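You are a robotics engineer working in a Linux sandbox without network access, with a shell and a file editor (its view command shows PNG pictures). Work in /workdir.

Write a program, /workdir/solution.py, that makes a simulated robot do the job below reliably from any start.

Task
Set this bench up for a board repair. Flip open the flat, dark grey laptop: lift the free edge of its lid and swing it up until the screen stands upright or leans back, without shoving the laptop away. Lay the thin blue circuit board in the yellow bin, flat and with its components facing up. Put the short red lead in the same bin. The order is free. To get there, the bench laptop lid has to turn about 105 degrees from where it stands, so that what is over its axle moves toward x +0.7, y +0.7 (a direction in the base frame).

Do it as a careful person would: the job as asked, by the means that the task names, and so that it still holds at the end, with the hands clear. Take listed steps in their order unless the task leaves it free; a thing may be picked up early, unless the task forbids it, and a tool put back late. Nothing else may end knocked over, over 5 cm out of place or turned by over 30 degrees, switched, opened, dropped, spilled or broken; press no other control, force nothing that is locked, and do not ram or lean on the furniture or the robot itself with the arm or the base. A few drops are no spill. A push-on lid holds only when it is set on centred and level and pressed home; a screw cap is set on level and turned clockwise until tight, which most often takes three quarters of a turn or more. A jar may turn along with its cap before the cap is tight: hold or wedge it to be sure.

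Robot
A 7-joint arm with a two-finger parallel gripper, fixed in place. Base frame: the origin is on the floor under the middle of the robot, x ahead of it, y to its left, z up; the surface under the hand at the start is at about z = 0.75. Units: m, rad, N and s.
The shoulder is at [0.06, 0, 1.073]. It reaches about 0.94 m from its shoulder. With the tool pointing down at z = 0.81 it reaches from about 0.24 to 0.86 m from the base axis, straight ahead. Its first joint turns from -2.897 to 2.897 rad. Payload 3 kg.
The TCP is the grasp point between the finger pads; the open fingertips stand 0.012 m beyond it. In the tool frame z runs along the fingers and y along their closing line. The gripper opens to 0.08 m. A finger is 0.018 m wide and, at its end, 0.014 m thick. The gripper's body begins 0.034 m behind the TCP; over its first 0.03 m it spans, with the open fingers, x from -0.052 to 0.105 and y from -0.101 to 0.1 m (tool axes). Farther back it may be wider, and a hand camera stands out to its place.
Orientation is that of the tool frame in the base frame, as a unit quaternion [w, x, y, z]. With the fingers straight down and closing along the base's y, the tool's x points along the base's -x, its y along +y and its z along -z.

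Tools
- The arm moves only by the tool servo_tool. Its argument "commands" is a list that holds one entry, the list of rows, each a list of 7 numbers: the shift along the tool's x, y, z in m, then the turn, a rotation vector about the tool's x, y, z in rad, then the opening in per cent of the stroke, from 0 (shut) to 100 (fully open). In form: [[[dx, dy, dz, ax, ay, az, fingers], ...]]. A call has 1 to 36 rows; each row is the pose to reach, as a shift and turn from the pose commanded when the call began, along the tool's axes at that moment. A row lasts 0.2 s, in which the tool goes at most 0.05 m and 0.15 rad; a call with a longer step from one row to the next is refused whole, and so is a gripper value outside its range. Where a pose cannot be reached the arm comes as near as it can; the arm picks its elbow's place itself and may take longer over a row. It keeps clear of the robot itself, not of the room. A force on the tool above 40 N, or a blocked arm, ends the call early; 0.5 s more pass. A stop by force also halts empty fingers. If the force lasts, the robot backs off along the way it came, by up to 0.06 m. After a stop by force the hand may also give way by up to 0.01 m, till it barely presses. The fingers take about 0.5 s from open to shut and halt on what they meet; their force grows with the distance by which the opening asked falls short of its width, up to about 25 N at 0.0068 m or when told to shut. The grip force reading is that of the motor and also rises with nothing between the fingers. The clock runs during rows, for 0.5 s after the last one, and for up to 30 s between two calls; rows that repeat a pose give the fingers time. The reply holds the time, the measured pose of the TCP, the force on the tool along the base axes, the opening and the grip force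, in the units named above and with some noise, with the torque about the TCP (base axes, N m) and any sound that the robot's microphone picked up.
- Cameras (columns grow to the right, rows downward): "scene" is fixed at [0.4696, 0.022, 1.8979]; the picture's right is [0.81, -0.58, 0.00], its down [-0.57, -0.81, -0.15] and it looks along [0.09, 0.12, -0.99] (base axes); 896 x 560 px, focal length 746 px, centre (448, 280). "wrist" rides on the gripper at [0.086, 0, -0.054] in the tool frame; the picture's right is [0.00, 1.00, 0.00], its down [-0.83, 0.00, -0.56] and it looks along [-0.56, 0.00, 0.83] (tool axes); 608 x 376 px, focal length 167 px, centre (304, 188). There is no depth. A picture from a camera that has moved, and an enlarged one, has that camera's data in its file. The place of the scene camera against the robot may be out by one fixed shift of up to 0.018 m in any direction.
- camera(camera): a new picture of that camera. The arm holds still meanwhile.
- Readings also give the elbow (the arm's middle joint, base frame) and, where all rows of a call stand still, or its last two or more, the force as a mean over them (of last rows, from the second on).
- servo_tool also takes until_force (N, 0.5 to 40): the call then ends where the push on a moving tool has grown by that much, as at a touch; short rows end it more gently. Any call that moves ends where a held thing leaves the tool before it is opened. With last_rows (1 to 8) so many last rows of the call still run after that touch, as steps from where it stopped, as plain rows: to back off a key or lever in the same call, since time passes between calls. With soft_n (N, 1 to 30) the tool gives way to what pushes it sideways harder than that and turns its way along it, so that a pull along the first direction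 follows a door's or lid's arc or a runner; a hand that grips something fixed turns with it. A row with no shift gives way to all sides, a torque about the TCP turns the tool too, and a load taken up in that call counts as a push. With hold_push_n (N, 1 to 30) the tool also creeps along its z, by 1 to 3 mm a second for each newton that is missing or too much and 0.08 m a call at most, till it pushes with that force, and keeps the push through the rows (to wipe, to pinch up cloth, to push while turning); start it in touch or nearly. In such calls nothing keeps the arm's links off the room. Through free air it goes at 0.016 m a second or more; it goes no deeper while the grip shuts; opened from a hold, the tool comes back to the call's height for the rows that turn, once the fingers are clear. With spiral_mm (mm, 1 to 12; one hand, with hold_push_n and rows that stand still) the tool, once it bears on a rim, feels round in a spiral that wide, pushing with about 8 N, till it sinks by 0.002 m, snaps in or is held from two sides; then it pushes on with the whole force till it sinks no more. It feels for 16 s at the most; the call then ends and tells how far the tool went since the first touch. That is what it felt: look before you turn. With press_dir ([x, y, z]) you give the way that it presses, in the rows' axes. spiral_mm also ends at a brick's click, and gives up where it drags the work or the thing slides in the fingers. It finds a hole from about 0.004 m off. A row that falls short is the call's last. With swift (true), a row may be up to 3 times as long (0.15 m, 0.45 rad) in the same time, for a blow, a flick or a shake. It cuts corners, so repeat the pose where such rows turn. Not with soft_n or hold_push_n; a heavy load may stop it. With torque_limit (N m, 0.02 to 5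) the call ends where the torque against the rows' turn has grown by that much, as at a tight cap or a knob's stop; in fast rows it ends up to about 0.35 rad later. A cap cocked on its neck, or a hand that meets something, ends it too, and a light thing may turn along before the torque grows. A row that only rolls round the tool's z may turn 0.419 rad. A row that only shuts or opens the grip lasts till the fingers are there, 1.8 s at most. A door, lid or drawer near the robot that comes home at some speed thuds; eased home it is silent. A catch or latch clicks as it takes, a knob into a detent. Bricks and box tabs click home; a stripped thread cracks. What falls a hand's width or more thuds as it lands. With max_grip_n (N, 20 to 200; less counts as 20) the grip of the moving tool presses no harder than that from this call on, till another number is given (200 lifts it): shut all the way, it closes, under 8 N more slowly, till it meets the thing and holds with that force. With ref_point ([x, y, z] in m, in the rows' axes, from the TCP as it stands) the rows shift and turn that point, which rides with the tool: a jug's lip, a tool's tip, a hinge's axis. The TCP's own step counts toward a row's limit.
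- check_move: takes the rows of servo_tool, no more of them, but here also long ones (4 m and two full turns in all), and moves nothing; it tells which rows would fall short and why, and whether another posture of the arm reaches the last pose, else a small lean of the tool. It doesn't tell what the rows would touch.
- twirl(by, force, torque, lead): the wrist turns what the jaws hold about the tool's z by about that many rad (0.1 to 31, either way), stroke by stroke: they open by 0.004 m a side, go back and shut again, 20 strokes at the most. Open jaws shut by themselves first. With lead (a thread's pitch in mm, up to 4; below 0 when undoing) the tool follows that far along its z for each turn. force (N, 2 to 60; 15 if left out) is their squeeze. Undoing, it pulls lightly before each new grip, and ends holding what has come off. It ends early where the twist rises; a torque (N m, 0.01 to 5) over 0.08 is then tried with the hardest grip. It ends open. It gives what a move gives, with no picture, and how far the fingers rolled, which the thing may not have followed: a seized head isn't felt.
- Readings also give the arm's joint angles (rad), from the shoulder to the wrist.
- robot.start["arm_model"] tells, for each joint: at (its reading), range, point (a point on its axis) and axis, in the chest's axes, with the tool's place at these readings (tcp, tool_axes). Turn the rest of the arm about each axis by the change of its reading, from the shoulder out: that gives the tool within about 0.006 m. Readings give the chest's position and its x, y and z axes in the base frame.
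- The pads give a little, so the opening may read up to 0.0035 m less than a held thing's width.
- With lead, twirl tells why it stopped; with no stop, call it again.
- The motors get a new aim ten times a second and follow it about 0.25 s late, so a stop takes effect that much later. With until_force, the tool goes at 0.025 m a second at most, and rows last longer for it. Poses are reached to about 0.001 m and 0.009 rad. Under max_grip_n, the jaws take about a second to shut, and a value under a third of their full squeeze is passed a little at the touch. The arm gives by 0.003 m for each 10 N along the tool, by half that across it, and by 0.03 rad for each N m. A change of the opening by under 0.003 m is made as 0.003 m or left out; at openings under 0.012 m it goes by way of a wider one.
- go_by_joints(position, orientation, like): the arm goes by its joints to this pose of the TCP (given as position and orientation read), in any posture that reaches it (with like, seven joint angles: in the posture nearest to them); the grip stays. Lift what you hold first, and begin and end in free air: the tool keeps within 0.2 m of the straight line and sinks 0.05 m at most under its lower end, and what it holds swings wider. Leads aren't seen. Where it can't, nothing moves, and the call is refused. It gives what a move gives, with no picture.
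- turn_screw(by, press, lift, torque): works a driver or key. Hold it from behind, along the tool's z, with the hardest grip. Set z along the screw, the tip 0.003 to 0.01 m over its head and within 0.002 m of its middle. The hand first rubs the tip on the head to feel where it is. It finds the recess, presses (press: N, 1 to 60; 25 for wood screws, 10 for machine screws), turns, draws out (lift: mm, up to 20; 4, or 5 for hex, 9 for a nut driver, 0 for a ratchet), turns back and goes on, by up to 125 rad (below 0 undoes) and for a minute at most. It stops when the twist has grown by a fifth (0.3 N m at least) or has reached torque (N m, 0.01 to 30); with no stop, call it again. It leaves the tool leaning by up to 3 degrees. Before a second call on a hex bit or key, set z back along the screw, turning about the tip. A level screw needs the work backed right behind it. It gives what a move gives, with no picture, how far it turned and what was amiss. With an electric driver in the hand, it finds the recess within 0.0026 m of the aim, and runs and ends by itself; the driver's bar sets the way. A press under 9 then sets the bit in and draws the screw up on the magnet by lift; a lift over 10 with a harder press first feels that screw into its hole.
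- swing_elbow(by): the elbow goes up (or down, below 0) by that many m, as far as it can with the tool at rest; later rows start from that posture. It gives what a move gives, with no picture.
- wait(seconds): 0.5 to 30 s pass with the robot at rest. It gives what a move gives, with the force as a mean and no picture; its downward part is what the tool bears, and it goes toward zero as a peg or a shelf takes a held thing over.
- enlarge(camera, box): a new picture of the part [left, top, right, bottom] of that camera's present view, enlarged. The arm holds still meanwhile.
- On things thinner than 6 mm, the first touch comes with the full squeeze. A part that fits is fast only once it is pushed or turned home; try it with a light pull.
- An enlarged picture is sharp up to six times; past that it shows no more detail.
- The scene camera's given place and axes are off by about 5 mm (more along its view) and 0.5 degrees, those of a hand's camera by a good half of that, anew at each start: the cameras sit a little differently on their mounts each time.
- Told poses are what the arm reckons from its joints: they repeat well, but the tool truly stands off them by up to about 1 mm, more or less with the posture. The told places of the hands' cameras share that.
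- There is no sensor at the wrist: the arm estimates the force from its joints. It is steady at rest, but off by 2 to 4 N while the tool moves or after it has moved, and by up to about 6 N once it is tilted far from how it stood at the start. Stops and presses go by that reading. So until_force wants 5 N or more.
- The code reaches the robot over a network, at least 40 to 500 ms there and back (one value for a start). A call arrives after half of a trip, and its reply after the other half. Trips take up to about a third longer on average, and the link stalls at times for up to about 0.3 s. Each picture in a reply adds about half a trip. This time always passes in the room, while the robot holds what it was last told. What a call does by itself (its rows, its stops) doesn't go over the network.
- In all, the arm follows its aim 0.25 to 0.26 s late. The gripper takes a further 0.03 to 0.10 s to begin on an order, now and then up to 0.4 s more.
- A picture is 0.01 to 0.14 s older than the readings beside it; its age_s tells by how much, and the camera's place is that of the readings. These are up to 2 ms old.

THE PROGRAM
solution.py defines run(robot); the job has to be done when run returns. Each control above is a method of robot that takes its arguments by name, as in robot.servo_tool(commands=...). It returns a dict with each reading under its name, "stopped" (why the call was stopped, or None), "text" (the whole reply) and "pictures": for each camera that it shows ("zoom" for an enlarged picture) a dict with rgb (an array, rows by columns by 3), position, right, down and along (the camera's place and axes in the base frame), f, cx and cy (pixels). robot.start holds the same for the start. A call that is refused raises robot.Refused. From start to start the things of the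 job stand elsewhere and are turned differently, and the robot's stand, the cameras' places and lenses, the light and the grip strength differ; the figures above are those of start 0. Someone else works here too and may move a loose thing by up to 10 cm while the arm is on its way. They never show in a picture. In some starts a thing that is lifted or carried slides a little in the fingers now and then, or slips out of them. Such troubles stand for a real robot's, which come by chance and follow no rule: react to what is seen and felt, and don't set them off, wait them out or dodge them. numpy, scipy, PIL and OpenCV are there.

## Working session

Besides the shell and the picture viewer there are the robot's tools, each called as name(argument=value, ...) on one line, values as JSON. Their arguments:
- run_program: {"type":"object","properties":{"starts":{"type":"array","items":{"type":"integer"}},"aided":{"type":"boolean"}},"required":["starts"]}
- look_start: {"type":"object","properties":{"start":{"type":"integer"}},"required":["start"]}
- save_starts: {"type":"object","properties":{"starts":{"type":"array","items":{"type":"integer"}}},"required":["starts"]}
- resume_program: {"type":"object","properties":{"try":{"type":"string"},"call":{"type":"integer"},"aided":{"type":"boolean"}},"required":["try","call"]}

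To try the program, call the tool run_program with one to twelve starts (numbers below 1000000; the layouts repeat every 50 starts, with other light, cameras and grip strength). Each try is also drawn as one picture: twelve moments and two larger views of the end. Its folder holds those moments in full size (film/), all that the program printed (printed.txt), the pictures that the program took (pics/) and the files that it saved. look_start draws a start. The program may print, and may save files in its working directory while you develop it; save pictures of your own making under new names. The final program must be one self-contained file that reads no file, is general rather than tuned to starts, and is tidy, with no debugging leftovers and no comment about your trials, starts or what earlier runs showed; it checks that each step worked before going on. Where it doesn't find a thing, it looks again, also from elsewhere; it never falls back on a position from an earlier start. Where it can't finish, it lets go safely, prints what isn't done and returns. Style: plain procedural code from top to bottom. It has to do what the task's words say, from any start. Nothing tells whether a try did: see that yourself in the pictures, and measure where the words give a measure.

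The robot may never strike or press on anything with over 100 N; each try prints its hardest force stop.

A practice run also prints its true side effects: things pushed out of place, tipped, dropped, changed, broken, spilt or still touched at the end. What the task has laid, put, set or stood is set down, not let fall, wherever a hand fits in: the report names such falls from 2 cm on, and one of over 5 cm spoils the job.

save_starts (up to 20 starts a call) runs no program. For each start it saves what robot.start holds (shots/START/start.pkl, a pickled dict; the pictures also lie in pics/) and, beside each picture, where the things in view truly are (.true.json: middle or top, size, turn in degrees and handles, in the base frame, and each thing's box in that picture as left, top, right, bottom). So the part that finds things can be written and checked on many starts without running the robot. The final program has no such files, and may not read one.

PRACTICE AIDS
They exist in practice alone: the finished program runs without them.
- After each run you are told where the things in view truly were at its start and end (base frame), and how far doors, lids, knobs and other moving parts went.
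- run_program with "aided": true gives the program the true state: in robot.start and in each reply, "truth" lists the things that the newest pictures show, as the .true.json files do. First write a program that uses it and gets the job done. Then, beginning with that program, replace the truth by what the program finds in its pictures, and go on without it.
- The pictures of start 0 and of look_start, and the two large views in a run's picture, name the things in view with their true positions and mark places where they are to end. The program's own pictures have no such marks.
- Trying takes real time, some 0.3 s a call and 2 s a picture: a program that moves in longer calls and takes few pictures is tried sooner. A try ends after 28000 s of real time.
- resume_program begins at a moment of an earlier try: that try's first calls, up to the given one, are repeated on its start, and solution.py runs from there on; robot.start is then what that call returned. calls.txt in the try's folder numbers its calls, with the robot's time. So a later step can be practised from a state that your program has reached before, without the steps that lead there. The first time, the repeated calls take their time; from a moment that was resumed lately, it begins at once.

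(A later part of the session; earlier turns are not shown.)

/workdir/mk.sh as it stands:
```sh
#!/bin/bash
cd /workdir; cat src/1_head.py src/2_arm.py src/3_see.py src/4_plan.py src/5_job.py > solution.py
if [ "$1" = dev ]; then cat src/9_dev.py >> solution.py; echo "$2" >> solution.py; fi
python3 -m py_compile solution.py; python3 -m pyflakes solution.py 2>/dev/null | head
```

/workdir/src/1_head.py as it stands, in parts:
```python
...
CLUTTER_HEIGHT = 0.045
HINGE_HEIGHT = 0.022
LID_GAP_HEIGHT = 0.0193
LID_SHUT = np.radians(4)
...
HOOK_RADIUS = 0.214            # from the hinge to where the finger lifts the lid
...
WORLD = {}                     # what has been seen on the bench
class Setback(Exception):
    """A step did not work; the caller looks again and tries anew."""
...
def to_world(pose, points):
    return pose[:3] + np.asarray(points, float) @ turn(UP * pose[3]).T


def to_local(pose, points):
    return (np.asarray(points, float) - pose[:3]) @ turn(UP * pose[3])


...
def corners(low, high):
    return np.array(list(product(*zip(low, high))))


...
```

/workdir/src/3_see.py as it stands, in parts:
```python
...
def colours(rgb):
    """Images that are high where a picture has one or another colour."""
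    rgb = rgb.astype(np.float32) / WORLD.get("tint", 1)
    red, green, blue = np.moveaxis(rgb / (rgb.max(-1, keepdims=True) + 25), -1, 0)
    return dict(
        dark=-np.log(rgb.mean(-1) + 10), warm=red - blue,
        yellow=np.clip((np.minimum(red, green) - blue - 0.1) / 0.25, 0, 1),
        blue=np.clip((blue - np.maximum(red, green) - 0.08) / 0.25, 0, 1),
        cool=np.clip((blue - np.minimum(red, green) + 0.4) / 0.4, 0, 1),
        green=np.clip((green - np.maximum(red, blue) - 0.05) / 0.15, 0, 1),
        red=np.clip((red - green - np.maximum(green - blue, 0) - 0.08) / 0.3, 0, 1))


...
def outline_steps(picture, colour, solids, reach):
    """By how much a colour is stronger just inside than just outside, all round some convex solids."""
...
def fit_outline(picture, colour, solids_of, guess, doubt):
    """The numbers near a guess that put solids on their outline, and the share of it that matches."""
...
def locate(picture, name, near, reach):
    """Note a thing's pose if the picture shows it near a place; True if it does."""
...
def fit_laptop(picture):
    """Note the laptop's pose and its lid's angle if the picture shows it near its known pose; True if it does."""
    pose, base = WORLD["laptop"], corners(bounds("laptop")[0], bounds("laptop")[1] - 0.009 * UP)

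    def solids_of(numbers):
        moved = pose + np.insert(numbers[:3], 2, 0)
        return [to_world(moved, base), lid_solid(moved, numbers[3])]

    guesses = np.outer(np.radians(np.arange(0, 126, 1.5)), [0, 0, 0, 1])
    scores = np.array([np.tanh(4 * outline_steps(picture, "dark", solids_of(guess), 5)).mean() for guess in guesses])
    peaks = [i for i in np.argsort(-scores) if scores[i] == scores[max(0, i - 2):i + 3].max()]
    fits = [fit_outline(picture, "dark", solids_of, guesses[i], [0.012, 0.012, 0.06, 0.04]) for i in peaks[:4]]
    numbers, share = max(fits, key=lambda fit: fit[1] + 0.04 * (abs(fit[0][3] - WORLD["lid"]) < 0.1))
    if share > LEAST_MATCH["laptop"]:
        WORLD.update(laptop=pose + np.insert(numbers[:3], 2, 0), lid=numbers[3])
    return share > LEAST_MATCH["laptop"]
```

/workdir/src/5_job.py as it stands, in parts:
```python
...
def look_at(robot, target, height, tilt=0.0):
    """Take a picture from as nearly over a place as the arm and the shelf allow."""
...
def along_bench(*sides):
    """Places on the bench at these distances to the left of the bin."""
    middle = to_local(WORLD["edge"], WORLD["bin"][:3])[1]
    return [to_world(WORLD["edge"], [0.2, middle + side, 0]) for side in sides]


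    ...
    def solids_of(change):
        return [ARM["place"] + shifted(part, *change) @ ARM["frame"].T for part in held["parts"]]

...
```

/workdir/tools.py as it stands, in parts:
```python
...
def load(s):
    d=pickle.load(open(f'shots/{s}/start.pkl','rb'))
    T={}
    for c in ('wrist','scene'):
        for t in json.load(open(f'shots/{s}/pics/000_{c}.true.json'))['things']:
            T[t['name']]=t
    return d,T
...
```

```bash
cd /workdir && cat src/5_job.py
```

```text
# ---------------------------------------------------------------- looking round

def look_at(robot, target, height, tilt=0.0):
    """Take a picture from as nearly over a place as the arm and the shelf allow."""
    edge, boxes = WORLD["edge"], obstacles()
    points = np.vstack([hand_points(ARM["opening"]), ARM["load"]])
    depth, side, _ = to_local(edge, target[:3])
    home, frame = to_local(edge, ARM["point"][0])[1], tool_frame(edge[3] + np.pi, tilt)
    places = [to_world(edge, [max(depth - back, 0.1 if holding() else 0), home + share * (side - home), height])
              for back, share in product((0.06, 0.1, 0.16, 0.3), np.linspace(1, 0, 11))]
    for place in sorted(places, key=lambda place: np.linalg.norm(place - target[:3])):
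        if arm_fits([(place, frame)], boxes) and room([(place, frame)], points, boxes) > 0.025:
            travel(robot, place, frame)
            return look(robot)
    raise Setback("there is no place to look from")


def along_bench(*sides):
    """Places on the bench at these distances to the left of the bin."""
    middle = to_local(WORLD["edge"], WORLD["bin"][:3])[1]
    return [to_world(WORLD["edge"], [0.2, middle + side, 0]) for side in sides]


def survey(robot):
    """Find the bench's edge, the bin, the laptop and what else is in the way."""
    picture, shoulder = look(robot), ARM["point"][0]
    ahead, height = bearing(ARM["place"] - shoulder), ARM["place"][2]
    for swing in (0, -0.6, 0.6, -1.2, 1.2, None):
        if locate(picture, "bin", ARM["place"], 0.9):
            find_edge(picture, WORLD["bin"])
        if "edge" in WORLD:
            break
        if swing is None:
            raise Setback("the bench with the yellow bin is not in sight")
        place = np.r_[(shoulder + 0.42 * heading(ahead + swing))[:2], height]
        travel(robot, place, tool_frame(ahead + swing + np.pi))
        picture = look(robot)
    picture = look_at(robot, along_bench(0)[0], 0.3)
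    locate(picture, "bin", WORLD["bin"], 0.15)
    find_edge(picture, WORLD["bin"])
    for name in ("laptop", *SMALL_THINGS):
        locate(picture, name, WORLD["bin"], 0.6)
    find_clutter(picture)
    return True


def find(robot, name):
    """Look for a small thing where it was last, then in the bin and along the bench."""
    last = [WORLD.pop(name)] if name in WORLD else []
    for target in last + [WORLD["bin"], *along_bench(-0.25, 0, -0.5, 0.3, 0.6)]:
        picture = look_at(robot, target, 0.22)
        if abs(to_local(WORLD["bin"], ARM["place"])[1]) < 0.2:
            locate(picture, "bin", WORLD["bin"], 0.12)
        if locate(picture, name, target, 0.35):
            return
    raise Setback(f"the {name} is not in sight")


# ---------------------------------------------------------------- the board and the lead

def gap_between(pose, other):
    """How far the ends of a small thing lie from each other in two poses."""
    return np.linalg.norm(pose[:2] - other[:2]) + 0.05 * abs(np.sin(pose[3] - other[3]))


def holding():
    return ARM["held"] is not None and ARM["opening"] > ARM["held"]["width"] - 0.0045


def let_go(robot, opening):
    ARM.update(held=None, load=np.zeros((0, 3)))
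    set_grip(robot, opening)


def hover_over(robot, name):
    """Bring the fingers just over a thing, planning anew until it is seen where it was planned."""
    for tolerance in (0.002, 0.002, 0.003, 0.004, 0.004):
        planned = WORLD[name]
        grasp = plan_grasp(name, planned) or plan_drag(name, planned)
        place, frame = grasp["place"], grasp["frame"]
        set_grip(robot, grasp["opening"])
        travel(robot, place + HOVER * UP, frame)
        if not locate(look(robot), name, planned, 0.12):
            break
        if gap_between(planned, WORLD[name]) < tolerance:
            move(robot, [(place + 0.02 * UP, frame)], 0.02)
            pose, share = settle(look(robot), name, planned, 0.004)
            if share > 0.45 and gap_between(planned, pose) < 0.005:
                return grasp
            WORLD["missed"].append((name, grasp["number"]))
            break
    raise Setback(f"the {name} is not where it was seen")


def drag(robot, touch):
    """Draw a thing that the fingers can't close on into the open, under the fingertips."""
    place, frame, shift = touch["place"], touch["frame"], touch["shift"]
    if feel(robot, place - 0.004 * UP - ARM["aim"][0]):
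        pressed = ARM["aim"][0] - 0.001 * UP
        move(robot, [(pressed, frame), (pressed + shift, frame)], 0.004)
        WORLD[touch["name"]] += np.r_[shift, 0]
    move(robot, [(ARM["aim"][0] + HOVER * UP, frame)], 0.015)


def pick_up(robot, grasp):
    name, place, frame = grasp["name"], grasp["place"], grasp["frame"]
    move(robot, [(place + 0.005 * UP, frame)], 0.005, until_force=8)
    feel(robot, -0.009 * UP)
    move(robot, [(ARM["aim"][0] + (-0.0003 if grasp["width"] == SIZE["board"][1] else 0.0006) * UP, frame)])
    set_grip(robot, 0)
    if abs(ARM["opening"] - grasp["width"]) > 0.0045:
        WORLD["missed"].append((name, grasp["number"]))
        let_go(robot, grasp["opening"])
        raise Setback(f"the fingers missed the {name}")
    ARM.update(held=grasp, load=grasp["load"])
    move(robot, [(grasp["place"] + HOVER * UP, frame)], 0.012)
    check_hold(look(robot))


def check_hold(picture):
    """See how the held thing droops in the fingers, and whether it has slid too far to go into the bin."""
    held = ARM["held"]
    if not holding():
        raise Setback(f"the {held['name']} slipped out")
    pinch = np.array([0, 0, TIP - 0.004])

    def shifted(points, slide, droop):
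        return pinch + (points - pinch - [slide, 0, 0]) @ turn([0, droop, 0]).T

    def solids_of(change):
        return [ARM["place"] + shifted(part, *change) @ ARM["frame"].T for part in held["parts"]]

    if held["fit"]:
        picture = dict(picture, **colours(picture["rgb"]))
        (slide, droop), share = fit_outline(picture, COLOUR[held["name"]], solids_of, np.zeros(2), [0.006, 0.15])
        held["fit"] = share > 0.5 and abs(slide) < 0.006 and abs(droop) < 0.3
        if held["fit"]:
            ARM["load"] = np.vstack([held["load"], shifted(held["load"], 0, droop)])


def lay_on_bench(robot):
    """Put the held thing down in the open, to take it better."""
    held = ARM["held"]
    place, frame, rest = plan_rest(held)
    travel(robot, place + HOVER * UP, frame)
    move(robot, [(place + 0.005 * UP, frame)], 0.015)
    feel(robot, -0.006 * UP)
    let_go(robot, held["opening"])
    WORLD[held["name"]] = rest
    move(robot, [(place + HOVER * UP, frame)], 0.02)


def lay_in_bin(robot):
    """Carry the held thing over the bin's low wall and release it at the floor; False if it isn't held for that."""
    held, opening = ARM["held"], min(STROKE, ARM["opening"] + 0.01)
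    way = held["fit"] and plan_set_down(opening)
    if way:
        travel(robot, *way[0])
        picture = look(robot)
        check_hold(picture)
        pose, share = settle(picture, "bin", WORLD["bin"], 0.006)
        if share > 0.25 and gap_between(pose, WORLD["bin"]) < 0.01:
            WORLD["bin"] = pose
        elif not locate(look_at(robot, along_bench(0)[0], 0.22), "bin", WORLD["bin"], 0.15):
            raise Setback("the bin is not in sight")
        way = held["fit"] and plan_set_down(opening)
    if not way:
        return False
    before, above, low = way
    travel(robot, *before)
    move(robot, [above, (low[0] + 0.015 * UP, low[1])], 0.02)
    if not servo(robot, [low], 0.005, until_force=7) and np.linalg.norm(ARM["place"] - low[0]) > 0.008:
        raise Setback(ARM["stopped"] or "the arm fell short in the bin")
    if not holding():
        raise Setback(f"the {held['name']} slipped out")
    let_go(robot, opening)
    WORLD["fallen"].discard(held["name"])
    del WORLD[held["name"]]
    move(robot, [above], 0.015)
    move(robot, [before])
    return True


def stow(robot, name):
    """One round of work on the board or the lead; True once it is seen lying in the bin."""
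    if not holding():
        let_go(robot, STROKE)
        find(robot, name)
        if in_bin(WORLD[name]):
            return True
        grasp = hover_over(robot, name)
        if "shift" in grasp:
            drag(robot, grasp)
            return False
        pick_up(robot, grasp)
    if not lay_in_bin(robot):
        lay_on_bench(robot)
    return False


def free_hand(robot):
    if holding():
        lay_on_bench(robot)
    return True


# ---------------------------------------------------------------- the laptop

def measure_laptop(robot):
    """Note the laptop's pose and its lid's angle, which shows best from in front of a corner."""
    for target in along_bench(0.3, 0.6, -0.3):
        if "laptop" not in WORLD:
            locate(look_at(robot, target, 0.3), "laptop", target, 0.4)
    if "laptop" not in WORLD:
        raise Setback("the laptop is not in sight")
    for side in (-0.22, 0.22, -0.1):
        picture = look_at(robot, to_world(WORLD["laptop"], [-0.055, side, 0]), 0.3, -0.15)
        if fit_laptop(picture) or locate(picture, "laptop", WORLD["laptop"], 0.15) and fit_laptop(picture):
            return
    raise Setback("the laptop's lid can't be made out")


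def unhook(robot, stance):
    """Take the finger off the lid and out to the side, wherever the lid has got to."""
    laptop, (place, frame) = WORLD["laptop"], ARM["aim"]
    arm = to_local(laptop, place + frame @ [0, stance[0] * STROKE / 2, TIP]) - lid_point(0, 0)
    WORLD["lid"] = np.arctan2(arm[2], -arm[0])
    off = turn(UP * laptop[3]) @ turn([0, WORLD["lid"], 0]) @ [0, 0, -np.clip(0.02 * WORLD["lid"], 0, 0.015)]
    out = stance[0] * heading(laptop[3] + np.pi / 2)
    away = 0.05 * (UP if WORLD["lid"] < 0.8 else -heading(laptop[3]))
    move(robot, [(place + shift, frame) for shift in (off, off + 0.035 * out, off + 0.04 * out + away)], 0.02)


def pry_lid(robot, stance):
    """Wedge a fingertip into the crack under the lid and lift the lid a little."""
    WORLD["pries"] += 1
    below = HINGE_HEIGHT - 0.001 - LID_GAP_HEIGHT
    place, frame = hook_pose(stance, 0, -0.008, below)
    travel(robot, place + 0.06 * UP, frame)
    pose, share = settle(look(robot), "laptop", WORLD["laptop"], 0.01)
    if share < 0.6 or gap_between(pose, WORLD["laptop"]) > 0.02:
        raise Setback("the laptop is not where it was seen")
    WORLD["laptop"] = pose
    (place, frame), inward = hook_pose(stance, 0, -0.008, below), -stance[0] * heading(pose[3] + np.pi / 2)
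    move(robot, [(place + 0.04 * UP, frame), (place - 0.005 * UP, frame)], 0.015)
    feel(robot, -0.009 * UP)
    error = np.clip(ARM["place"][2] - place[2] + 0.0095, -0.002, 0.002) + (0.001, 0, -0.001)[WORLD["pries"] % 3]
    move(robot, [(place + error * UP, frame)] * 2)
    if feel(robot, 0.016 * inward, 0.0006):
        offset = ARM["aim"][0] + 0.0008 * inward - place
        way = [hook_pose(stance, angle, -0.008, below) for angle in np.radians([0, 0.3, 0.8, 1.6, 3, 4.5, 6, 7.5, 9, 10])]
        servo(robot, [(p + offset, f) for p, f in way])
    unhook(robot, stance)


def swing_lid(robot, stance):
    """Put a finger well under the raised lid and swing the lid up and back."""
    start = WORLD["lid"]
    overlap = min((HOOK_RADIUS * start - 0.006) / 2, 0.013)
    goal = LID_GOAL if overlap > 0.007 else np.radians(14)
    travel(robot, *hook_pose(stance, start, -0.045, -0.005))
    move(robot, [hook_pose(stance, start, -0.01, 0.004 + overlap)], 0.02)
    if servo(robot, [hook_pose(stance, start, overlap, 0.004)], 0.004, until_force=7):
        angles = np.linspace(start, goal, int((goal - start) / 0.045) + 2)
        servo(robot, [hook_pose(stance, angle, overlap) for angle in angles])
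    unhook(robot, stance)


def open_laptop(robot):
    """One round of work on the lid; True once it is seen to lean back."""
    set_grip(robot, STROKE)
    measure_laptop(robot)
    if WORLD["lid"] > LID_GOAL - np.radians(7):
        return True
    stance = plan_stance(WORLD["lid"])
    if WORLD["lid"] < LID_SHUT:
        pry_lid(robot, stance)
    else:
        swing_lid(robot, stance)
    return False


# ---------------------------------------------------------------- the job

def back_off(robot):
    """After a setback, rise clear of whatever the hand is near."""
    if ARM["held"] is not None and not holding():
        WORLD["fallen"].add(ARM["held"]["name"])
        WORLD[ARM["held"]["name"]] = np.r_[ARM["place"][:2], BENCH, 0]
        ARM.update(held=None, load=np.zeros((0, 3)))
    rise = BENCH + (0.15 if in_bin(ARM["place"]) else 0.09) - ARM["place"][2]
    if rise > 0:
        servo(robot, [(ARM["aim"][0] + rise * UP, ARM["aim"][1])], 0.015)


def persist(robot, rounds, step, *arguments):
    """Repeat a step until it reports that its result stands."""
    for _ in range(rounds):
        try:
            if step(robot, *arguments):
                return True
        except (Setback, robot.Refused) as trouble:
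            print(f"Setback: {trouble}")
            back_off(robot)
    return False


def work(robot):
    """Go through the three parts of the job; returns those that are not seen to be done."""
    parts = {"lay the board in the bin": (stow, "board"), "put the lead in the bin": (stow, "lead"),
             "open the laptop": (open_laptop,)}
    undone = list(parts)
    if "clutter" in WORLD or persist(robot, 3, survey):
        for part, step in parts.items():
            if persist(robot, 10, *step):
                undone.remove(part)
            elif not persist(robot, 3, free_hand):
                break
    return undone


def run(robot):
    WORLD.clear()
    WORLD.update(missed=[], fallen=set(), pries=0, lid=0.0)
    load_arm(robot.start)
    calibrate(robot.start["pictures"]["wrist"])
    work(robot)
    undone = work(robot)           # the second pass sees that it all still holds, and mends what doesn't
    if holding():
        feel(robot, (BENCH - ARM["place"][2]) * UP, 0.004)
        let_go(robot, ARM["held"]["opening"])
        back_off(robot)
    undone += [f"set the {name} down (it slipped and lies where it fell)" for name in sorted(WORLD["fallen"])]
    print("Not done: " + ", ".join(undone) + "." if undone else "The bench is set up.")
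```

```bash
cd /workdir && cat t17.py mklid.py exp_br.py src/9_dev.py st.py vt.py; ls runs | tail -20
```

```text
from vt import *
import sys
D=pickle.load(open('/tmp/lid.pkl','rb')); rng=np.random.default_rng(0); K=float(sys.argv[1]); R=[]
PAD=corners([-0.102,-0.05,0.018],[-0.047,0.05,0.0181])
for n,p,W in D:
    p['slate']=p['dark']-K*p['warm']
    pose=W['laptop']+rng.normal(0,1,4)*[0.002,0.002,0,0.01]; base=corners(bounds("laptop")[0], bounds("laptop")[1] - 0.009 * UP)
    def solids_of(numbers):
        moved = pose + np.insert(numbers[:3], 2, 0)
        return [to_world(moved, base), lid_solid(moved, numbers[3])]
    pad=np.mean(outline_steps(p,'dark',[to_world(pose,PAD)],6)<-0.1)
    guesses = np.outer(np.radians(np.arange(15, 126, 1.5) if pad>0.7 else np.arange(0,27,1.5)), [0, 0, 0, 1])
    scores = np.array([np.tanh(4 * outline_steps(p, "slate", solids_of(guess), 5)).mean() for guess in guesses])
    peaks = [i for i in np.argsort(-scores) if scores[i] == scores[max(0, i - 2):i + 3].max()]
    fits = [fit_outline(p, "slate", solids_of, guesses[i], [0.012, 0.012, 0.06, 0.04]) for i in peaks[:4]]
    t=np.degrees(W['lid']); F=[(max(0,np.degrees(f[0][3])),f[1],np.tanh(4*outline_steps(p,'slate',solids_of(f[0]),2)).mean()) for f in fits]
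    g=[f for f in F if abs(f[0]-t)<3]; b=[f for f in F if abs(f[0]-t)>=3]
    m=lambda L,i: max([f[i] for f in L],default=0)
    R.append((t,pad,m(g,1),m(b,1),m(g,1)-m(b,1),m(g,2),m(b,2),m(g,2)-m(b,2)))
    if R[-1][4]<0.04 or R[-1][2]<0.8: print(n,t,np.round(F,2).tolist())
R=np.array(R)
for lo,hi in((-1,2),(2,20),(20,50),(50,100),(100,120)):
    r=R[(R[:,0]>lo)&(R[:,0]<=hi)]; print(K,lo,hi,len(r),'min',r.min(0)[1:].round(2),'max',r.max(0)[1:].round(2))
from vt import *
import re,glob
D=[]
for f in sorted(glob.glob('runs/0*/trace.txt')):
    run=f.split('/')[1]
    if int(run[:3])<11: continue
    idx=[int(l.split()[0]) for l in open(f) if re.match(r'\d+ camera look<look_at<measure_laptop',l)]
    if not idx: continue
    seen=set()
    for i,k,p,W in replay(run):
        if i==0: calibrate(p); WORLD['lid']=0
        if i in (1,3) and 'bin' in W: find_edge(develop(p),W['bin'])
        if i in idx and 'laptop' in W:
            key=(round(np.degrees(W['lid'])/3),tuple((ARM['place']*10).round()))
            if key in seen: continue
            seen.add(key); q=develop(p); D.append((f'{run}:{i}',{k:v for k,v in q.items() if k not in ('yellow','blue','cool','green','red')},W))
pickle.dump(D,open('/tmp/lid.pkl','wb')); print(len(D),sorted(round(np.degrees(d[2]['lid'])) for d in D))
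# force: bin "moved" at the first approach, first pry misses, first swing stops half way
_se2=settle; ONCE=set()
def _first(k):
    if k in ONCE: return False
    ONCE.add(k); return True
def settle(p,n,pose,doubt):
    import sys
    r=_se(p,n,pose,doubt)
    if sys._getframe(1).f_code.co_name=='lay_in_bin' and _first('bin'+ARM['held']['name']): return r[0],0.0
    return r
_sw=swing_lid
def swing_lid(robot,stance):
    global LID_GOAL
    g=LID_GOAL
    if _first('swing'): LID_GOAL=np.radians(35)
    elif _first('swing2'): LID_GOAL=np.radians(65)
    elif _first('swing3'): LID_GOAL=np.radians(92)
    try: _sw(robot,stance)
    finally: LID_GOAL=g


# ---- development logging
import pickle, time
_run = run
np.set_printoptions(precision=4, suppress=True, linewidth=200)
class _Spy:
    def __init__(s, robot): s.r = robot; s.start = robot.start; s.Refused = robot.Refused; s.log = [('start', {}, robot.start)]; s.f = open('trace.txt', 'w')
    def __getattr__(s, n):
        def call(**kw):
            try: r = getattr(s.r, n)(**kw)
            except s.Refused as e:
                _say('REFUSED', n, e, ARM['joints'], kw.get('like')); raise
            s.log.append((n, kw, r))
            import inspect
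            who = '<'.join(f.function for f in inspect.stack(0)[1:5])
            line = f"{len(s.log)-1} {n} {who} cpu={time.process_time():.0f}"
            if 'position' in r: line += f" t={r['time_s']} p={r['position']} F={r['contact_force']} op={r['opening']} q={np.round(r['joint angles'],2).tolist()}"
            if 'like' in kw: line += f" dq={np.abs(np.array(kw['like'])-r['joint angles']).max():.2f} dp={np.linalg.norm(np.array(kw['position'])-r['position']):.4f}"
            line += ''.join(f" [{k}: {v}]" for k, v in r.items() if v and (k == 'stopped' or 'reach' in k or 'sound' in k or 'hear' in k))
            print(line, file=s.f, flush=True)
            if n in ('camera', 'enlarge'): s.truth = r.get('truth')
            return r
        return call
def run(robot):
    global SPY
    SPY = spy = _Spy(robot); spy.truth = robot.start.get('truth')
    try: _run(spy)
    finally:
        for _, _, r in spy.log:
            for p in r['pictures'].values():
                if 'rgb' in p: p['png'] = cv2.imencode('.png', p.pop('rgb'))[1]
        pickle.dump(spy.log, open('log.pkl', 'wb'))

_NAMES={'motor driver board':'board','red spliced lead':'lead','yellow parts bin 901':'bin','bench laptop lid':'laptop'}
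def _T():
    W={}
    for t in SPY.truth or []:
        n=_NAMES.get(t['name'])
        if n in('board','lead'): W[n]=np.r_[t['centre'][:2],t['foot_top_z'][0],np.radians(t['yaw'])]; W[n+'_raw']=t
        if n=='bin': W[n]=np.r_[t['top'][:2],BENCH,np.radians(t['yaw']+90)]
        if n=='laptop':
            a=bearing(t['axis'])-np.pi/2; W[n]=np.r_[(np.array(t['pivot'])-0.115*heading(a))[:2],BENCH,a]; W['lid']=np.radians(t['now'])
    return W
def _say(*a): print('   #',*a,file=SPY.f,flush=True)
def _err(n,a):
    b=_T().get(n)
    if b is None: return 'pose %s'%a
    l=to_local(b,a[:3]); return 'err %.1f %.1f %.1f'%(l[0]*1000,l[1]*1000,(np.degrees(a[3]-b[3])+90)%180-90)
def _wrap(name,show):
    f=globals()[name]
    def g(*a,**k):
        del _fits[:]; t=time.process_time(); r=f(*a,**k); s=show(r,*a,**k)
        if s: _say(name,s,'(%.1fs)'%(time.process_time()-t))
        return r
    globals()[name]=g
_fits=[]; _fo=fit_outline
def fit_outline(*a):
    r=_fo(*a); _fits.append(r); return r
_se=settle
def settle(p,n,pose,doubt):
    import sys
    r=_se(p,n,pose,doubt)
    if sys._getframe(1).f_code.co_name!='locate': _say('settle',n,_err(n,r[0]),'share %.2f gap %.1f'%(r[1],1000*gap_between(pose,r[0])))
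    return r
_wrap('locate',lambda r,p,n,*a: f"{n} {r} {_err(n,WORLD[n]) if r else ''} share {max([f[1] for f in _fits],default=0):.2f} z={ARM['place'][2]-BENCH:.2f}")
_wrap('fit_laptop',lambda r,*a: f"{r} {_err('laptop',WORLD['laptop'])} lid {np.degrees(WORLD.get('lid',np.nan)):.1f}/{np.degrees(_T().get('lid',np.nan)):.1f} shares {[(round(np.degrees(f[0][3])),round(float(f[1]),2)) for f in _fits]} at {WORLD['laptop']}")
def _hold(r,p):
    t=_T().get(ARM['held']['name']+'_raw'); b=max(_fits,key=lambda fit: fit[1] - 2 * abs(fit[0][0]) - 0.1 * abs(fit[0][1]),default=None)
    return f"ok {ARM['held']['fit']} fit {b} load centre {ARM['held']['load'].mean(0)} true {t and (t['centre']-ARM['place'])@ARM['frame']} tilt {t and t['tilt']}"
_wrap('check_hold',_hold)
_wrap('plan_grasp',lambda r,n,p,only_fit=False: not only_fit and f"{n} {r and {k:r[k] for k in ('place','opening','fit')}} {r and r['frame'][:,2]}")
_wrap('plan_drag',lambda r,n,p: f"{r['frame'][:,2]} {to_local(p,r['place'])} {r['shift']} from {p}")
_wrap('plan_set_down',lambda r,*a: f"{r and to_local(WORLD['bin'],r[2][0])} {r and r[2][1][:,2]@turn(UP*WORLD['bin'][3])}")
_wrap('plan_stance',lambda r,*a: f"{r[0]} {np.degrees(r[1:])}")
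_wrap('calibrate',lambda r,*a: f"{ARM['lens_shift']} {max(f[1] for f in _fits):.2f}")
_wrap('find_clutter',lambda r,*a: f"edge {WORLD['edge']} {[(l[:2],h[:2]) for _,l,h in WORLD['clutter']]}")
_bo=back_off
def back_off(robot):
    import sys
    _say('SETBACK',sys.exc_info()[1]); _bo(robot)
import re,sys,glob,collections,numpy as np
D=collections.defaultdict(list)
for pat in sys.argv[1:]:
  for f in sorted(glob.glob(f'runs/{pat}*/trace.txt')):
    run=f.split('/')[1]; n=0
    for l in open(f):
        w=l.split()
        if w[0].isdigit(): n=int(w[0]); continue
        m=re.search(r'# (locate|settle) (\w+) (True|False)? ?(?:err (\S+) (\S+) (\S+))?.*share (\S+)',l)
        if m:
            e=[abs(float(x)) for x in m.groups()[3:6]] if m[4] else [0,0,0]
            z=re.search(r'z=(\S+)',l); z=('hi' if float(z[1])>0.15 else 'lo') if z else ''
            D[(m[1],m[2],m[3] or '',z)].append((float(m[7]),*e,f'{run}:{n}'))
        m=re.search(r'# fit_laptop (\w+) (?:err (\S+) (\S+) (\S+))?.*? lid (\S+)/(\S+) shares (\[.*?\]) at',l)
        if m and m[6]!='nan':
            t=float(m[6]); S=eval(m[7]); good=max([s for a,s in S if abs(a-t)<4],default=0); bad=max([s for a,s in S if abs(a-t)>=4],default=0)
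            D[('lid','shut' if t<2 else 'crack' if t<20 else 'open',m[1],'')].append((good,abs(float(m[5])-t),bad-good,max(abs(float(m[2])),abs(float(m[3]))),f'{run}:{n}'))
        if 'SETBACK' in l or 'REFUSED' in l: print(run,n,l.strip()[:150])
for k,v in sorted(D.items()):
    print(k,len(v),'low',[(x[0],x[-1]) for x in sorted(v)[:2]],'hi',max(v)[0],'| worst',[(round(x[i],2),x[-1]) for i in (1,2,3) for x in [max(v,key=lambda x:x[i])]])
# offline helpers for vision tests
from tools import *
import time
src=''.join(open(f'src/{n}').read() for n in ('1_head.py','2_arm.py','3_see.py','4_plan.py','5_job.py'))
exec(src)
NAMES={'motor driver board':'board','red spliced lead':'lead','yellow parts bin 901':'bin','bench laptop lid':'laptop'}
def tposes(T):
    W={}
    for t in (T.values() if isinstance(T,dict) else T or []):
        n=NAMES.get(t['name'])
        if n in('board','lead'): W[n]=np.r_[t['centre'][:2],t['foot_top_z'][0],np.radians(t['yaw'])]
        if n=='bin': W[n]=np.r_[t['top'][:2],BENCH,np.radians(t['yaw']+90)]
        if n=='laptop':
            a=bearing(t['axis'])-np.pi/2; W[n]=np.r_[(np.array(t['pivot'])-0.115*heading(a))[:2],BENCH,a]; W['lid']=np.radians(t['now'])
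    return W
def draw(pic,solids,k=1,im=None,col=(255,0,255)):
    if im is None: im=cv2.resize(np.ascontiguousarray(pic['rgb']),None,fx=k,fy=k,interpolation=cv2.INTER_CUBIC)
    for s in solids: cv2.polylines(im,[cv2.convexHull((project(pic,s)*k*16-8).astype(np.int32))],True,col,1,cv2.LINE_AA,4)
    return im
def replay(run):
    """yield (idx, kind, raw picture, truth poses) with ARM set as at that time"""
    L=rlog(run); load_arm(L[0][2]); WORLD.clear()
    for i,(n,kw,r) in enumerate(L):
        if 'position' in r: note(r)
        for k,p in r['pictures'].items():
            if k!='scene' and kw.get('camera')!='scene': yield i,k,p,tposes(r.get('truth'))
014_start4
014_start6
014_start9
015_start13
015_start14
015_start16
015_start17
015_start18
015_start19
015_start50
015_start52
015_start53
016_start0
016_start15
016_start3
016_start8
017_start102
017_start55
017_start57
017_start60
```

View /workdir/start0/pics/000_scene.png

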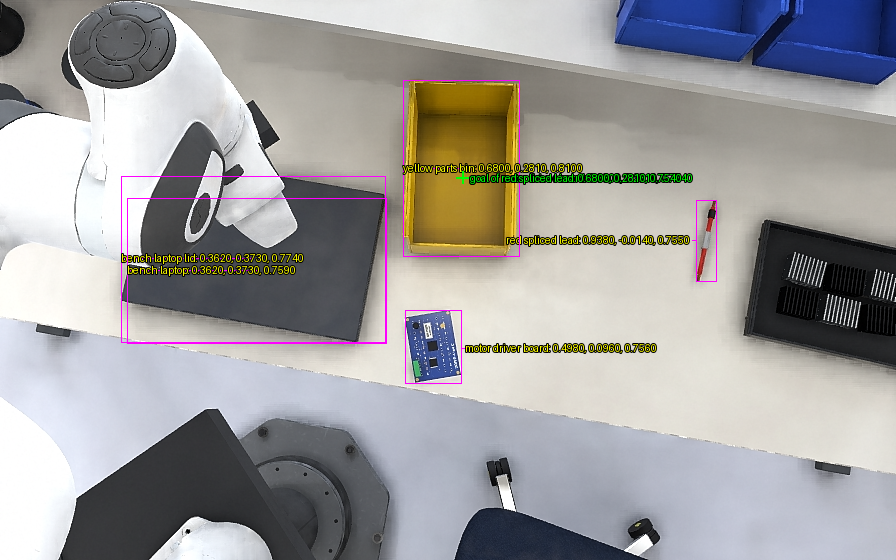

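```bash
cd /workdir && python3 - <<'E'
import re
def sub(f,a,b):
    s=open(f).read(); assert s.count(a)==1,(f,a,s.count(a)); open(f,'w').write(s.replace(a,b))
sub('src/3_see.py','''    return dict(
        dark=-np.log(rgb.mean(-1) + 10), warm=red - blue,
''','''    dark, warm = -np.log(rgb.mean(-1) + 10), red - blue
    return dict(
        dark=dark, warm=warm, slate=dark - 4 * warm,
''')
sub('src/3_see.py','''    guesses = np.outer(np.radians(np.arange(0, 126, 1.5)), [0, 0, 0, 1])
    scores = np.array([np.tanh(4 * outline_steps(picture, "dark", solids_of(guess), 5)).mean() for guess in guesses])
''','''    pad_shows = np.mean(outline_steps(picture, "dark", [to_world(pose, corners(*TRACKPAD))], 6) < -0.1) > 0.7
    guesses = np.outer(np.radians(np.arange(15, 126, 1.5) if pad_shows else np.arange(0, 27, 1.5)), [0, 0, 0, 1])
    scores = np.array([np.tanh(4 * outline_steps(picture, "slate", solids_of(guess), 5)).mean() for guess in guesses])
''')
sub('src/3_see.py','''    fits = [fit_outline(picture, "dark", solids_of, guesses[i], [0.012, 0.012, 0.06, 0.04]) for i in peaks[:4]]
    numbers, share = max(fits, key=lambda fit: fit[1] + 0.04 * (abs(fit[0][3] - WORLD["lid"]) < 0.1))
''','''    fits = [fit_outline(picture, "slate", solids_of, guesses[i], [0.012, 0.012, 0.06, 0.04]) for i in peaks[:4]]
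    numbers, share = max(fits, key=lambda fit: fit[1] + 0.07 * (abs(fit[0][3] - WORLD["lid"]) < 0.06))
''')
sub('src/1_head.py','''HINGE_HEIGHT = 0.022
''','''TRACKPAD = ([-0.102, -0.05, 0.018], [-0.047, 0.05, 0.018])      # its corners, in the laptop's frame
HINGE_HEIGHT = 0.022
''')
sub('src/5_job.py','''        elif not locate(look_at(robot, along_bench(0)[0], 0.22), "bin", WORLD["bin"], 0.15):
            raise Setback("the bin is not in sight")
''','''        else:
            find_bin(robot)
            raise Setback("the bin was not where it had been seen")
''')
sub('src/5_job.py','''def find(robot, name):''','''def find_bin(robot):
    """Look for the bin from beside it, where a thing in the hand doesn't hide it."""
    for target in along_bench(-0.2, 0, 0.2):
        if locate(look_at(robot, target, 0.2), "bin", WORLD["bin"], 0.15):
            return
    raise Setback("the bin is not in sight")


def find(robot, name):''')
E
grep -h "fit_laptop" runs/017_start55/trace.txt runs/015_start13/trace.txt | cut -c1-200; ls runs/015_start17; cat runs/015_start17/printed.txt
```

```text
   # fit_laptop True err 0.6 -3.7 -0.1 lid -1.4/-0.0 shares [(-1, 0.86), (34, 0.74), (40, 0.76), (100, 0.64)] at [0.3667 0.4405 0.75   0.7833] (0.5s)
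   # fit_laptop True err 2.0 -4.9 -0.1 lid 6.5/8.2 shares [(6, 0.93), (6, 0.95), (40, 0.62), (6, 0.95)] at [0.367  0.4412 0.75   0.7771] (0.6s)
   # fit_laptop False err 2.7 -4.2 -0.1 lid 31.6/34.4 shares [(34, 0.79), (-6, 0.78), (7, 0.62), (44, 0.54)] at [0.367  0.4412 0.75   0.7771] (0.5s)
   # fit_laptop False err 2.7 -4.2 -0.1 lid 31.6/34.4 shares [(-6, 0.8), (34, 0.74), (64, 0.69), (2, 0.65)] at [0.367  0.4412 0.75   0.7771] (0.5s)
   # fit_laptop True err 0.8 -2.7 0.0 lid -3.3/34.4 shares [(-3, 0.8), (64, 0.69), (34, 0.74), (42, 0.64)] at [0.3646 0.4409 0.75   0.7785] (0.5s)
   # fit_laptop True err 1.7 -2.0 -0.4 lid 8.1/9.5 shares [(8, 0.91), (-6, 0.82), (8, 0.91), (29, 0.65)] at [0.3647 0.442  0.75   0.7714] (0.6s)
   # fit_laptop True err 2.1 -2.7 -0.1 lid 64.7/65.9 shares [(65, 0.91), (45, 0.69), (98, 0.62), (90, 0.64)] at [0.3623 0.4419 0.75   0.7616] (0.5s)
   # fit_laptop True err 1.8 -1.5 -0.5 lid 90.5/92.2 shares [(91, 0.85), (120, 0.68), (47, 0.65), (102, 0.59)] at [0.3613 0.4426 0.75   0.7554] (0.6s)
   # fit_laptop True err 1.5 -3.5 -0.1 lid 96.8/105.0 shares [(97, 0.9), (105, 0.85), (113, 0.7), (44, 0.69)] at [0.3625 0.441  0.75   0.7631] (0.5s)
   # fit_laptop True err 2.2 -3.0 -0.2 lid 97.0/105.1 shares [(97, 0.9), (105, 0.89), (113, 0.7), (47, 0.68)] at [0.3626 0.4418 0.75   0.7611] (0.6s)
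   # fit_laptop True err 1.4 -3.0 -0.1 lid 97.7/105.2 shares [(98, 0.86), (98, 0.87), (92, 0.81), (113, 0.68)] at [0.3621 0.4413 0.75   0.7625] (0.6s)
   # fit_laptop True err 1.6 -3.2 -0.0 lid 97.6/105.3 shares [(98, 0.9), (105, 0.86), (113, 0.71), (44, 0.67)] at [0.3623 0.4412 0.75   0.7636] (0.6s)
   # fit_laptop True err 2.0 -3.4 -0.1 lid 97.1/105.3 shares [(97, 0.91), (105, 0.87), (114, 0.76), (44, 0.68)] at [0.3628 0.4413 0.75   0.7625] (0.6s)
   # fit_laptop True err 2.1 -3.0 -0.1 lid 97.0/105.3 shares [(97, 0.91), (105, 0.86), (113, 0.72), (44, 0.67)] at [0.3626 0.4417 0.75   0.7631] (0.6s)
   # fit_laptop True err 2.4 -3.6 -0.0 lid 96.5/105.4 shares [(97, 0.9), (97, 0.88), (113, 0.67), (44, 0.69)] at [0.3632 0.4415 0.75   0.7637] (0.6s)
   # fit_laptop True err 1.8 -3.2 -0.1 lid 97.7/105.5 shares [(98, 0.85), (106, 0.84), (113, 0.68), (47, 0.68)] at [0.3625 0.4413 0.75   0.7618] (0.6s)
   # fit_laptop True err 1.5 -3.2 -0.1 lid 96.9/105.5 shares [(97, 0.87), (92, 0.83), (106, 0.84), (113, 0.68)] at [0.3623 0.4412 0.75   0.762 ] (0.5s)
   # fit_laptop True err 2.9 -3.4 -0.1 lid 96.4/105.5 shares [(96, 0.9), (106, 0.85), (116, 0.68), (47, 0.68)] at [0.3634 0.442  0.75   0.7615] (0.5s)
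   # fit_laptop True err 1.9 -3.2 -0.1 lid 97.4/105.5 shares [(97, 0.89), (106, 0.86), (92, 0.84), (113, 0.68)] at [0.3626 0.4414 0.75   0.762 ] (0.6s)
   # fit_laptop True err 2.5 -3.8 -0.2 lid 97.2/105.5 shares [(97, 0.88), (105, 0.87), (113, 0.72), (44, 0.69)] at [0.3634 0.4415 0.75   0.7607] (0.5s)
   # fit_laptop True err 1.6 -2.7 -0.1 lid 98.1/105.5 shares [(98, 0.89), (92, 0.81), (106, 0.84), (114, 0.69)] at [0.362  0.4416 0.75   0.7624] (0.6s)
   # fit_laptop False err 0.9 -2.7 -0.1 lid 0.0/-0.0 shares [(-1, 0.8), (41, 0.65), (31, 0.72), (95, 0.63)] at [0.3563 0.5214 0.75   0.7842] (0.5s)
   # fit_laptop False err 2.5 -1.0 -0.1 lid 0.0/-0.0 shares [(-1, 0.8), (17, 0.76), (41, 0.65), (29, 0.72)] at [0.3562 0.5238 0.75   0.7833] (0.5s)
   # fit_laptop True err 1.9 -0.3 -0.1 lid -0.3/-0.0 shares [(0, 0.97), (36, 0.67), (20, 0.71), (43, 0.66)] at [0.3552 0.5238 0.75   0.7835] (0.5s)
   # fit_laptop True err 2.4 -1.1 -0.0 lid 8.9/9.6 shares [(9, 0.91), (9, 0.91), (29, 0.66), (41, 0.63)] at [0.3556 0.5242 0.75   0.7777] (0.6s)
   # fit_laptop True err 2.6 -1.5 0.2 lid 100.4/105.5 shares [(100, 0.9), (95, 0.84), (114, 0.81), (48, 0.69)] at [0.356  0.524  0.75   0.7822] (0.5s)
   # fit_laptop True err 2.0 -1.1 0.3 lid 105.3/105.5 shares [(105, 0.94), (95, 0.84), (114, 0.8), (48, 0.64)] at [0.3553 0.5239 0.75   0.7828] (0.6s)
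calls.txt
film
film.png
log.pkl
pics
printed.txt
solution.py
trace.txt
Setback: the board is not where it was seen
The bench is set up.
```

```bash
cd /workdir && python3 - <<'E'
def sub(f,a,b):
    s=open(f).read(); assert s.count(a)==1,(f,a,s.count(a)); open(f,'w').write(s.replace(a,b))
sub('src/5_job.py','''    WORLD["lid"] = np.arctan2(arm[2], -arm[0])
''','''    WORLD["lid"] = np.arctan2(arm[2], -arm[0]) + 0.01 / HOOK_RADIUS        # the lid rests on the finger's edge
''')
E
cat > t18.py <<'E'
from vt import *
D=pickle.load(open('/tmp/lid.pkl','rb')); rng=np.random.default_rng(1); R=[]
for n,p,W in D:
    p['slate']=p['dark']-4*p['warm']
    WORLD.update(laptop=W['laptop']+rng.normal(0,1,4)*[0.003,0.003,0,0.012],lid=W['lid']+rng.normal(0,0.015))
    ok=fit_laptop(p); e=np.degrees(WORLD['lid']-W['lid']); l=to_local(W['laptop'],WORLD['laptop'][:3])*1000
    R.append((ok,e,*l[:2]))
    if not ok or abs(e)>2.5: print(n,ok,np.degrees(W['lid']).round(1),e.round(1),l.round(1))
R=np.array(R,float); print(R.mean(0),R.std(0),np.abs(R).max(0))
E
python3 t18.py; ./mk.sh dev "$(cat exp_br.py)"
```

```text
011_start7:52 True -0.0 -5.5 [1.5 1.8 0. ]
014_start12:75 True -0.0 -2.7 [-3.  1.  0.]
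015_start18:56 True -0.0 -2.6 [-2.7  0.3  0. ]
017_start55:93 True -0.0 -2.5 [-0.2 -1.   0. ]
017_start57:104 False 105.2 0.3 [-8.   0.3  0. ]
[ 0.9919 -0.6548  1.1185  0.0341] [0.0898 0.9634 1.5899 1.4252] [1.     5.5252 8.0221 7.5994]
```

run_program(starts=[55,102,57,63], aided=true)

```text
start 55: the program ran to its end; ended at 193 s after 111 calls; force stops 0; side effects: none; picture: runs/018_start55/film.png
truly, at the start (base frame, m): bench laptop lid middle [0.364, 0.443, 0.774], turned to -0.0 degrees (shut 0.0, open 125.0); motor driver board middle [0.549, 0.111, 0.756], turned -93.0 degrees; yellow parts bin 901 top [0.682, 0.351, 0.754], turned -37.0 degrees; red spliced lead middle [0.781, 0.094, 0.755], turned 166.0 degrees; bench laptop middle [0.364, 0.443, 0.759], turned -45.0 degrees
truly, at the end (base frame, m): bench laptop lid middle [0.466, 0.545, 0.882], turned to 105.4 degrees (shut 0.0, open 125.0); motor driver board middle [0.688, 0.35, 0.76], turned 143.0 degrees; yellow parts bin 901 top [0.682, 0.351, 0.754], turned -37.0 degrees; red spliced lead middle [0.643, 0.294, 0.759], turned -37.0 degrees; bench laptop middle [0.361, 0.442, 0.759], turned -46.0 degrees; yellow parts bin middle [0.682, 0.351, 0.81], turned -37.0 degrees
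truly, parts that move: bench laptop lid turns from 0 (shut) to 125 (open) degrees: -0 at the start, -0 to 105.4 on the way, 105.4 at the end
Setback: the bin was not where it had been seen
Setback: the bin was not where it had been seen
The bench is set up.

start 102: the program ran to its end; ended at 243 s after 132 calls; force stops 0; side effects: none; picture: runs/018_start102/film.png
truly, at the start (base frame, m): bench laptop lid middle [0.624, 0.04, 0.774], turned to -0.0 degrees (shut 0.0, open 125.0); motor driver board middle [0.45, -0.375, 0.756], turned -6.0 degrees; yellow parts bin 901 top [0.784, -0.25, 0.754], turned -82.0 degrees; red spliced lead middle [0.75, -0.522, 0.755], turned -107.0 degrees
truly, at the end (base frame, m): bench laptop lid middle [0.769, 0.04, 0.883], turned to 105.2 degrees (shut 0.0, open 125.0); motor driver board middle [0.775, -0.251, 0.76], turned 98.0 degrees; yellow parts bin 901 top [0.784, -0.25, 0.754], turned -82.0 degrees; red spliced lead middle [0.716, -0.26, 0.759], turned 99.0 degrees; bench laptop middle [0.623, 0.041, 0.759], turned -90.0 degrees; yellow parts bin middle [0.784, -0.25, 0.81], turned -82.0 degrees
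truly, parts that move: bench laptop lid turns from 0 (shut) to 125 (open) degrees: -0 at the start, -0 to 105.2 on the way, 105.2 at the end
Setback: the bin was not where it had been seen
Setback: the bin was not where it had been seen
Setback: the bin was not where it had been seen
The bench is set up.

start 57: the program ran to its end; ended at 199 s after 112 calls; force stops 0; side effects: none; picture: runs/018_start57/film.png
truly, at the start (base frame, m): bench laptop lid middle [0.3, 0.427, 0.774], turned to -0.0 degrees (shut 0.0, open 125.0); motor driver board middle [0.58, 0.048, 0.756], turned -108.0 degrees; yellow parts bin 901 top [0.618, 0.335, 0.754], turned -37.0 degrees; red spliced lead middle [0.725, -0.004, 0.755], turned -9.0 degrees; bench laptop middle [0.3, 0.427, 0.759], turned -45.0 degrees
truly, at the end (base frame, m): bench laptop lid middle [0.404, 0.531, 0.882], turned to 105.7 degrees (shut 0.0, open 125.0); motor driver board middle [0.625, 0.333, 0.76], turned 143.0 degrees; yellow parts bin 901 top [0.618, 0.335, 0.754], turned -37.0 degrees; red spliced lead middle [0.579, 0.279, 0.759], turned 143.0 degrees; bench laptop middle [0.299, 0.427, 0.759], turned -45.0 degrees; yellow parts bin middle [0.618, 0.335, 0.81], turned -37.0 degrees
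truly, parts that move: bench laptop lid turns from 0 (shut) to 125 (open) degrees: -0 at the start, -0 to 105.7 on the way, 105.7 at the end
Setback: the bin was not where it had been seen
Setback: the bin was not where it had been seen
The bench is set up.

start 63: the program ran to its end; ended at 1152 s after 867 calls; force stops 0; side effects: none; picture: runs/018_start63/film.png
truly, at the start (base frame, m): bench laptop lid middle [0.354, 0.523, 0.774], turned to -0.0 degrees (shut 0.0, open 125.0); motor driver board middle [0.538, 0.162, 0.756], turned 88.0 degrees; yellow parts bin 901 top [0.672, 0.431, 0.754], turned -37.0 degrees; red spliced lead middle [0.66, 0.097, 0.755], turned 25.0 degrees
truly, at the end (base frame, m): bench laptop lid middle [0.455, 0.626, 0.883], turned to 104.7 degrees (shut 0.0, open 125.0); motor driver board middle [0.563, 0.2, 0.756], turned 104.0 degrees; yellow parts bin 901 top [0.672, 0.431, 0.754], turned -37.0 degrees; red spliced lead middle [0.718, 0.091, 0.755], turned 39.0 degrees; bench laptop middle [0.351, 0.523, 0.759], turned -46.0 degrees; yellow parts bin middle [0.672, 0.431, 0.81], turned -37.0 degrees
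truly, parts that move: bench laptop lid turns from 0 (shut) to 125 (open) degrees: -0 at the start, -0 to 104.7 on the way, 104.7 at the end
Setback: the board is not where it was seen
Setback: the bin was not where it had been seen
Not done: lay the board in the bin, put the lead in the bin.
```

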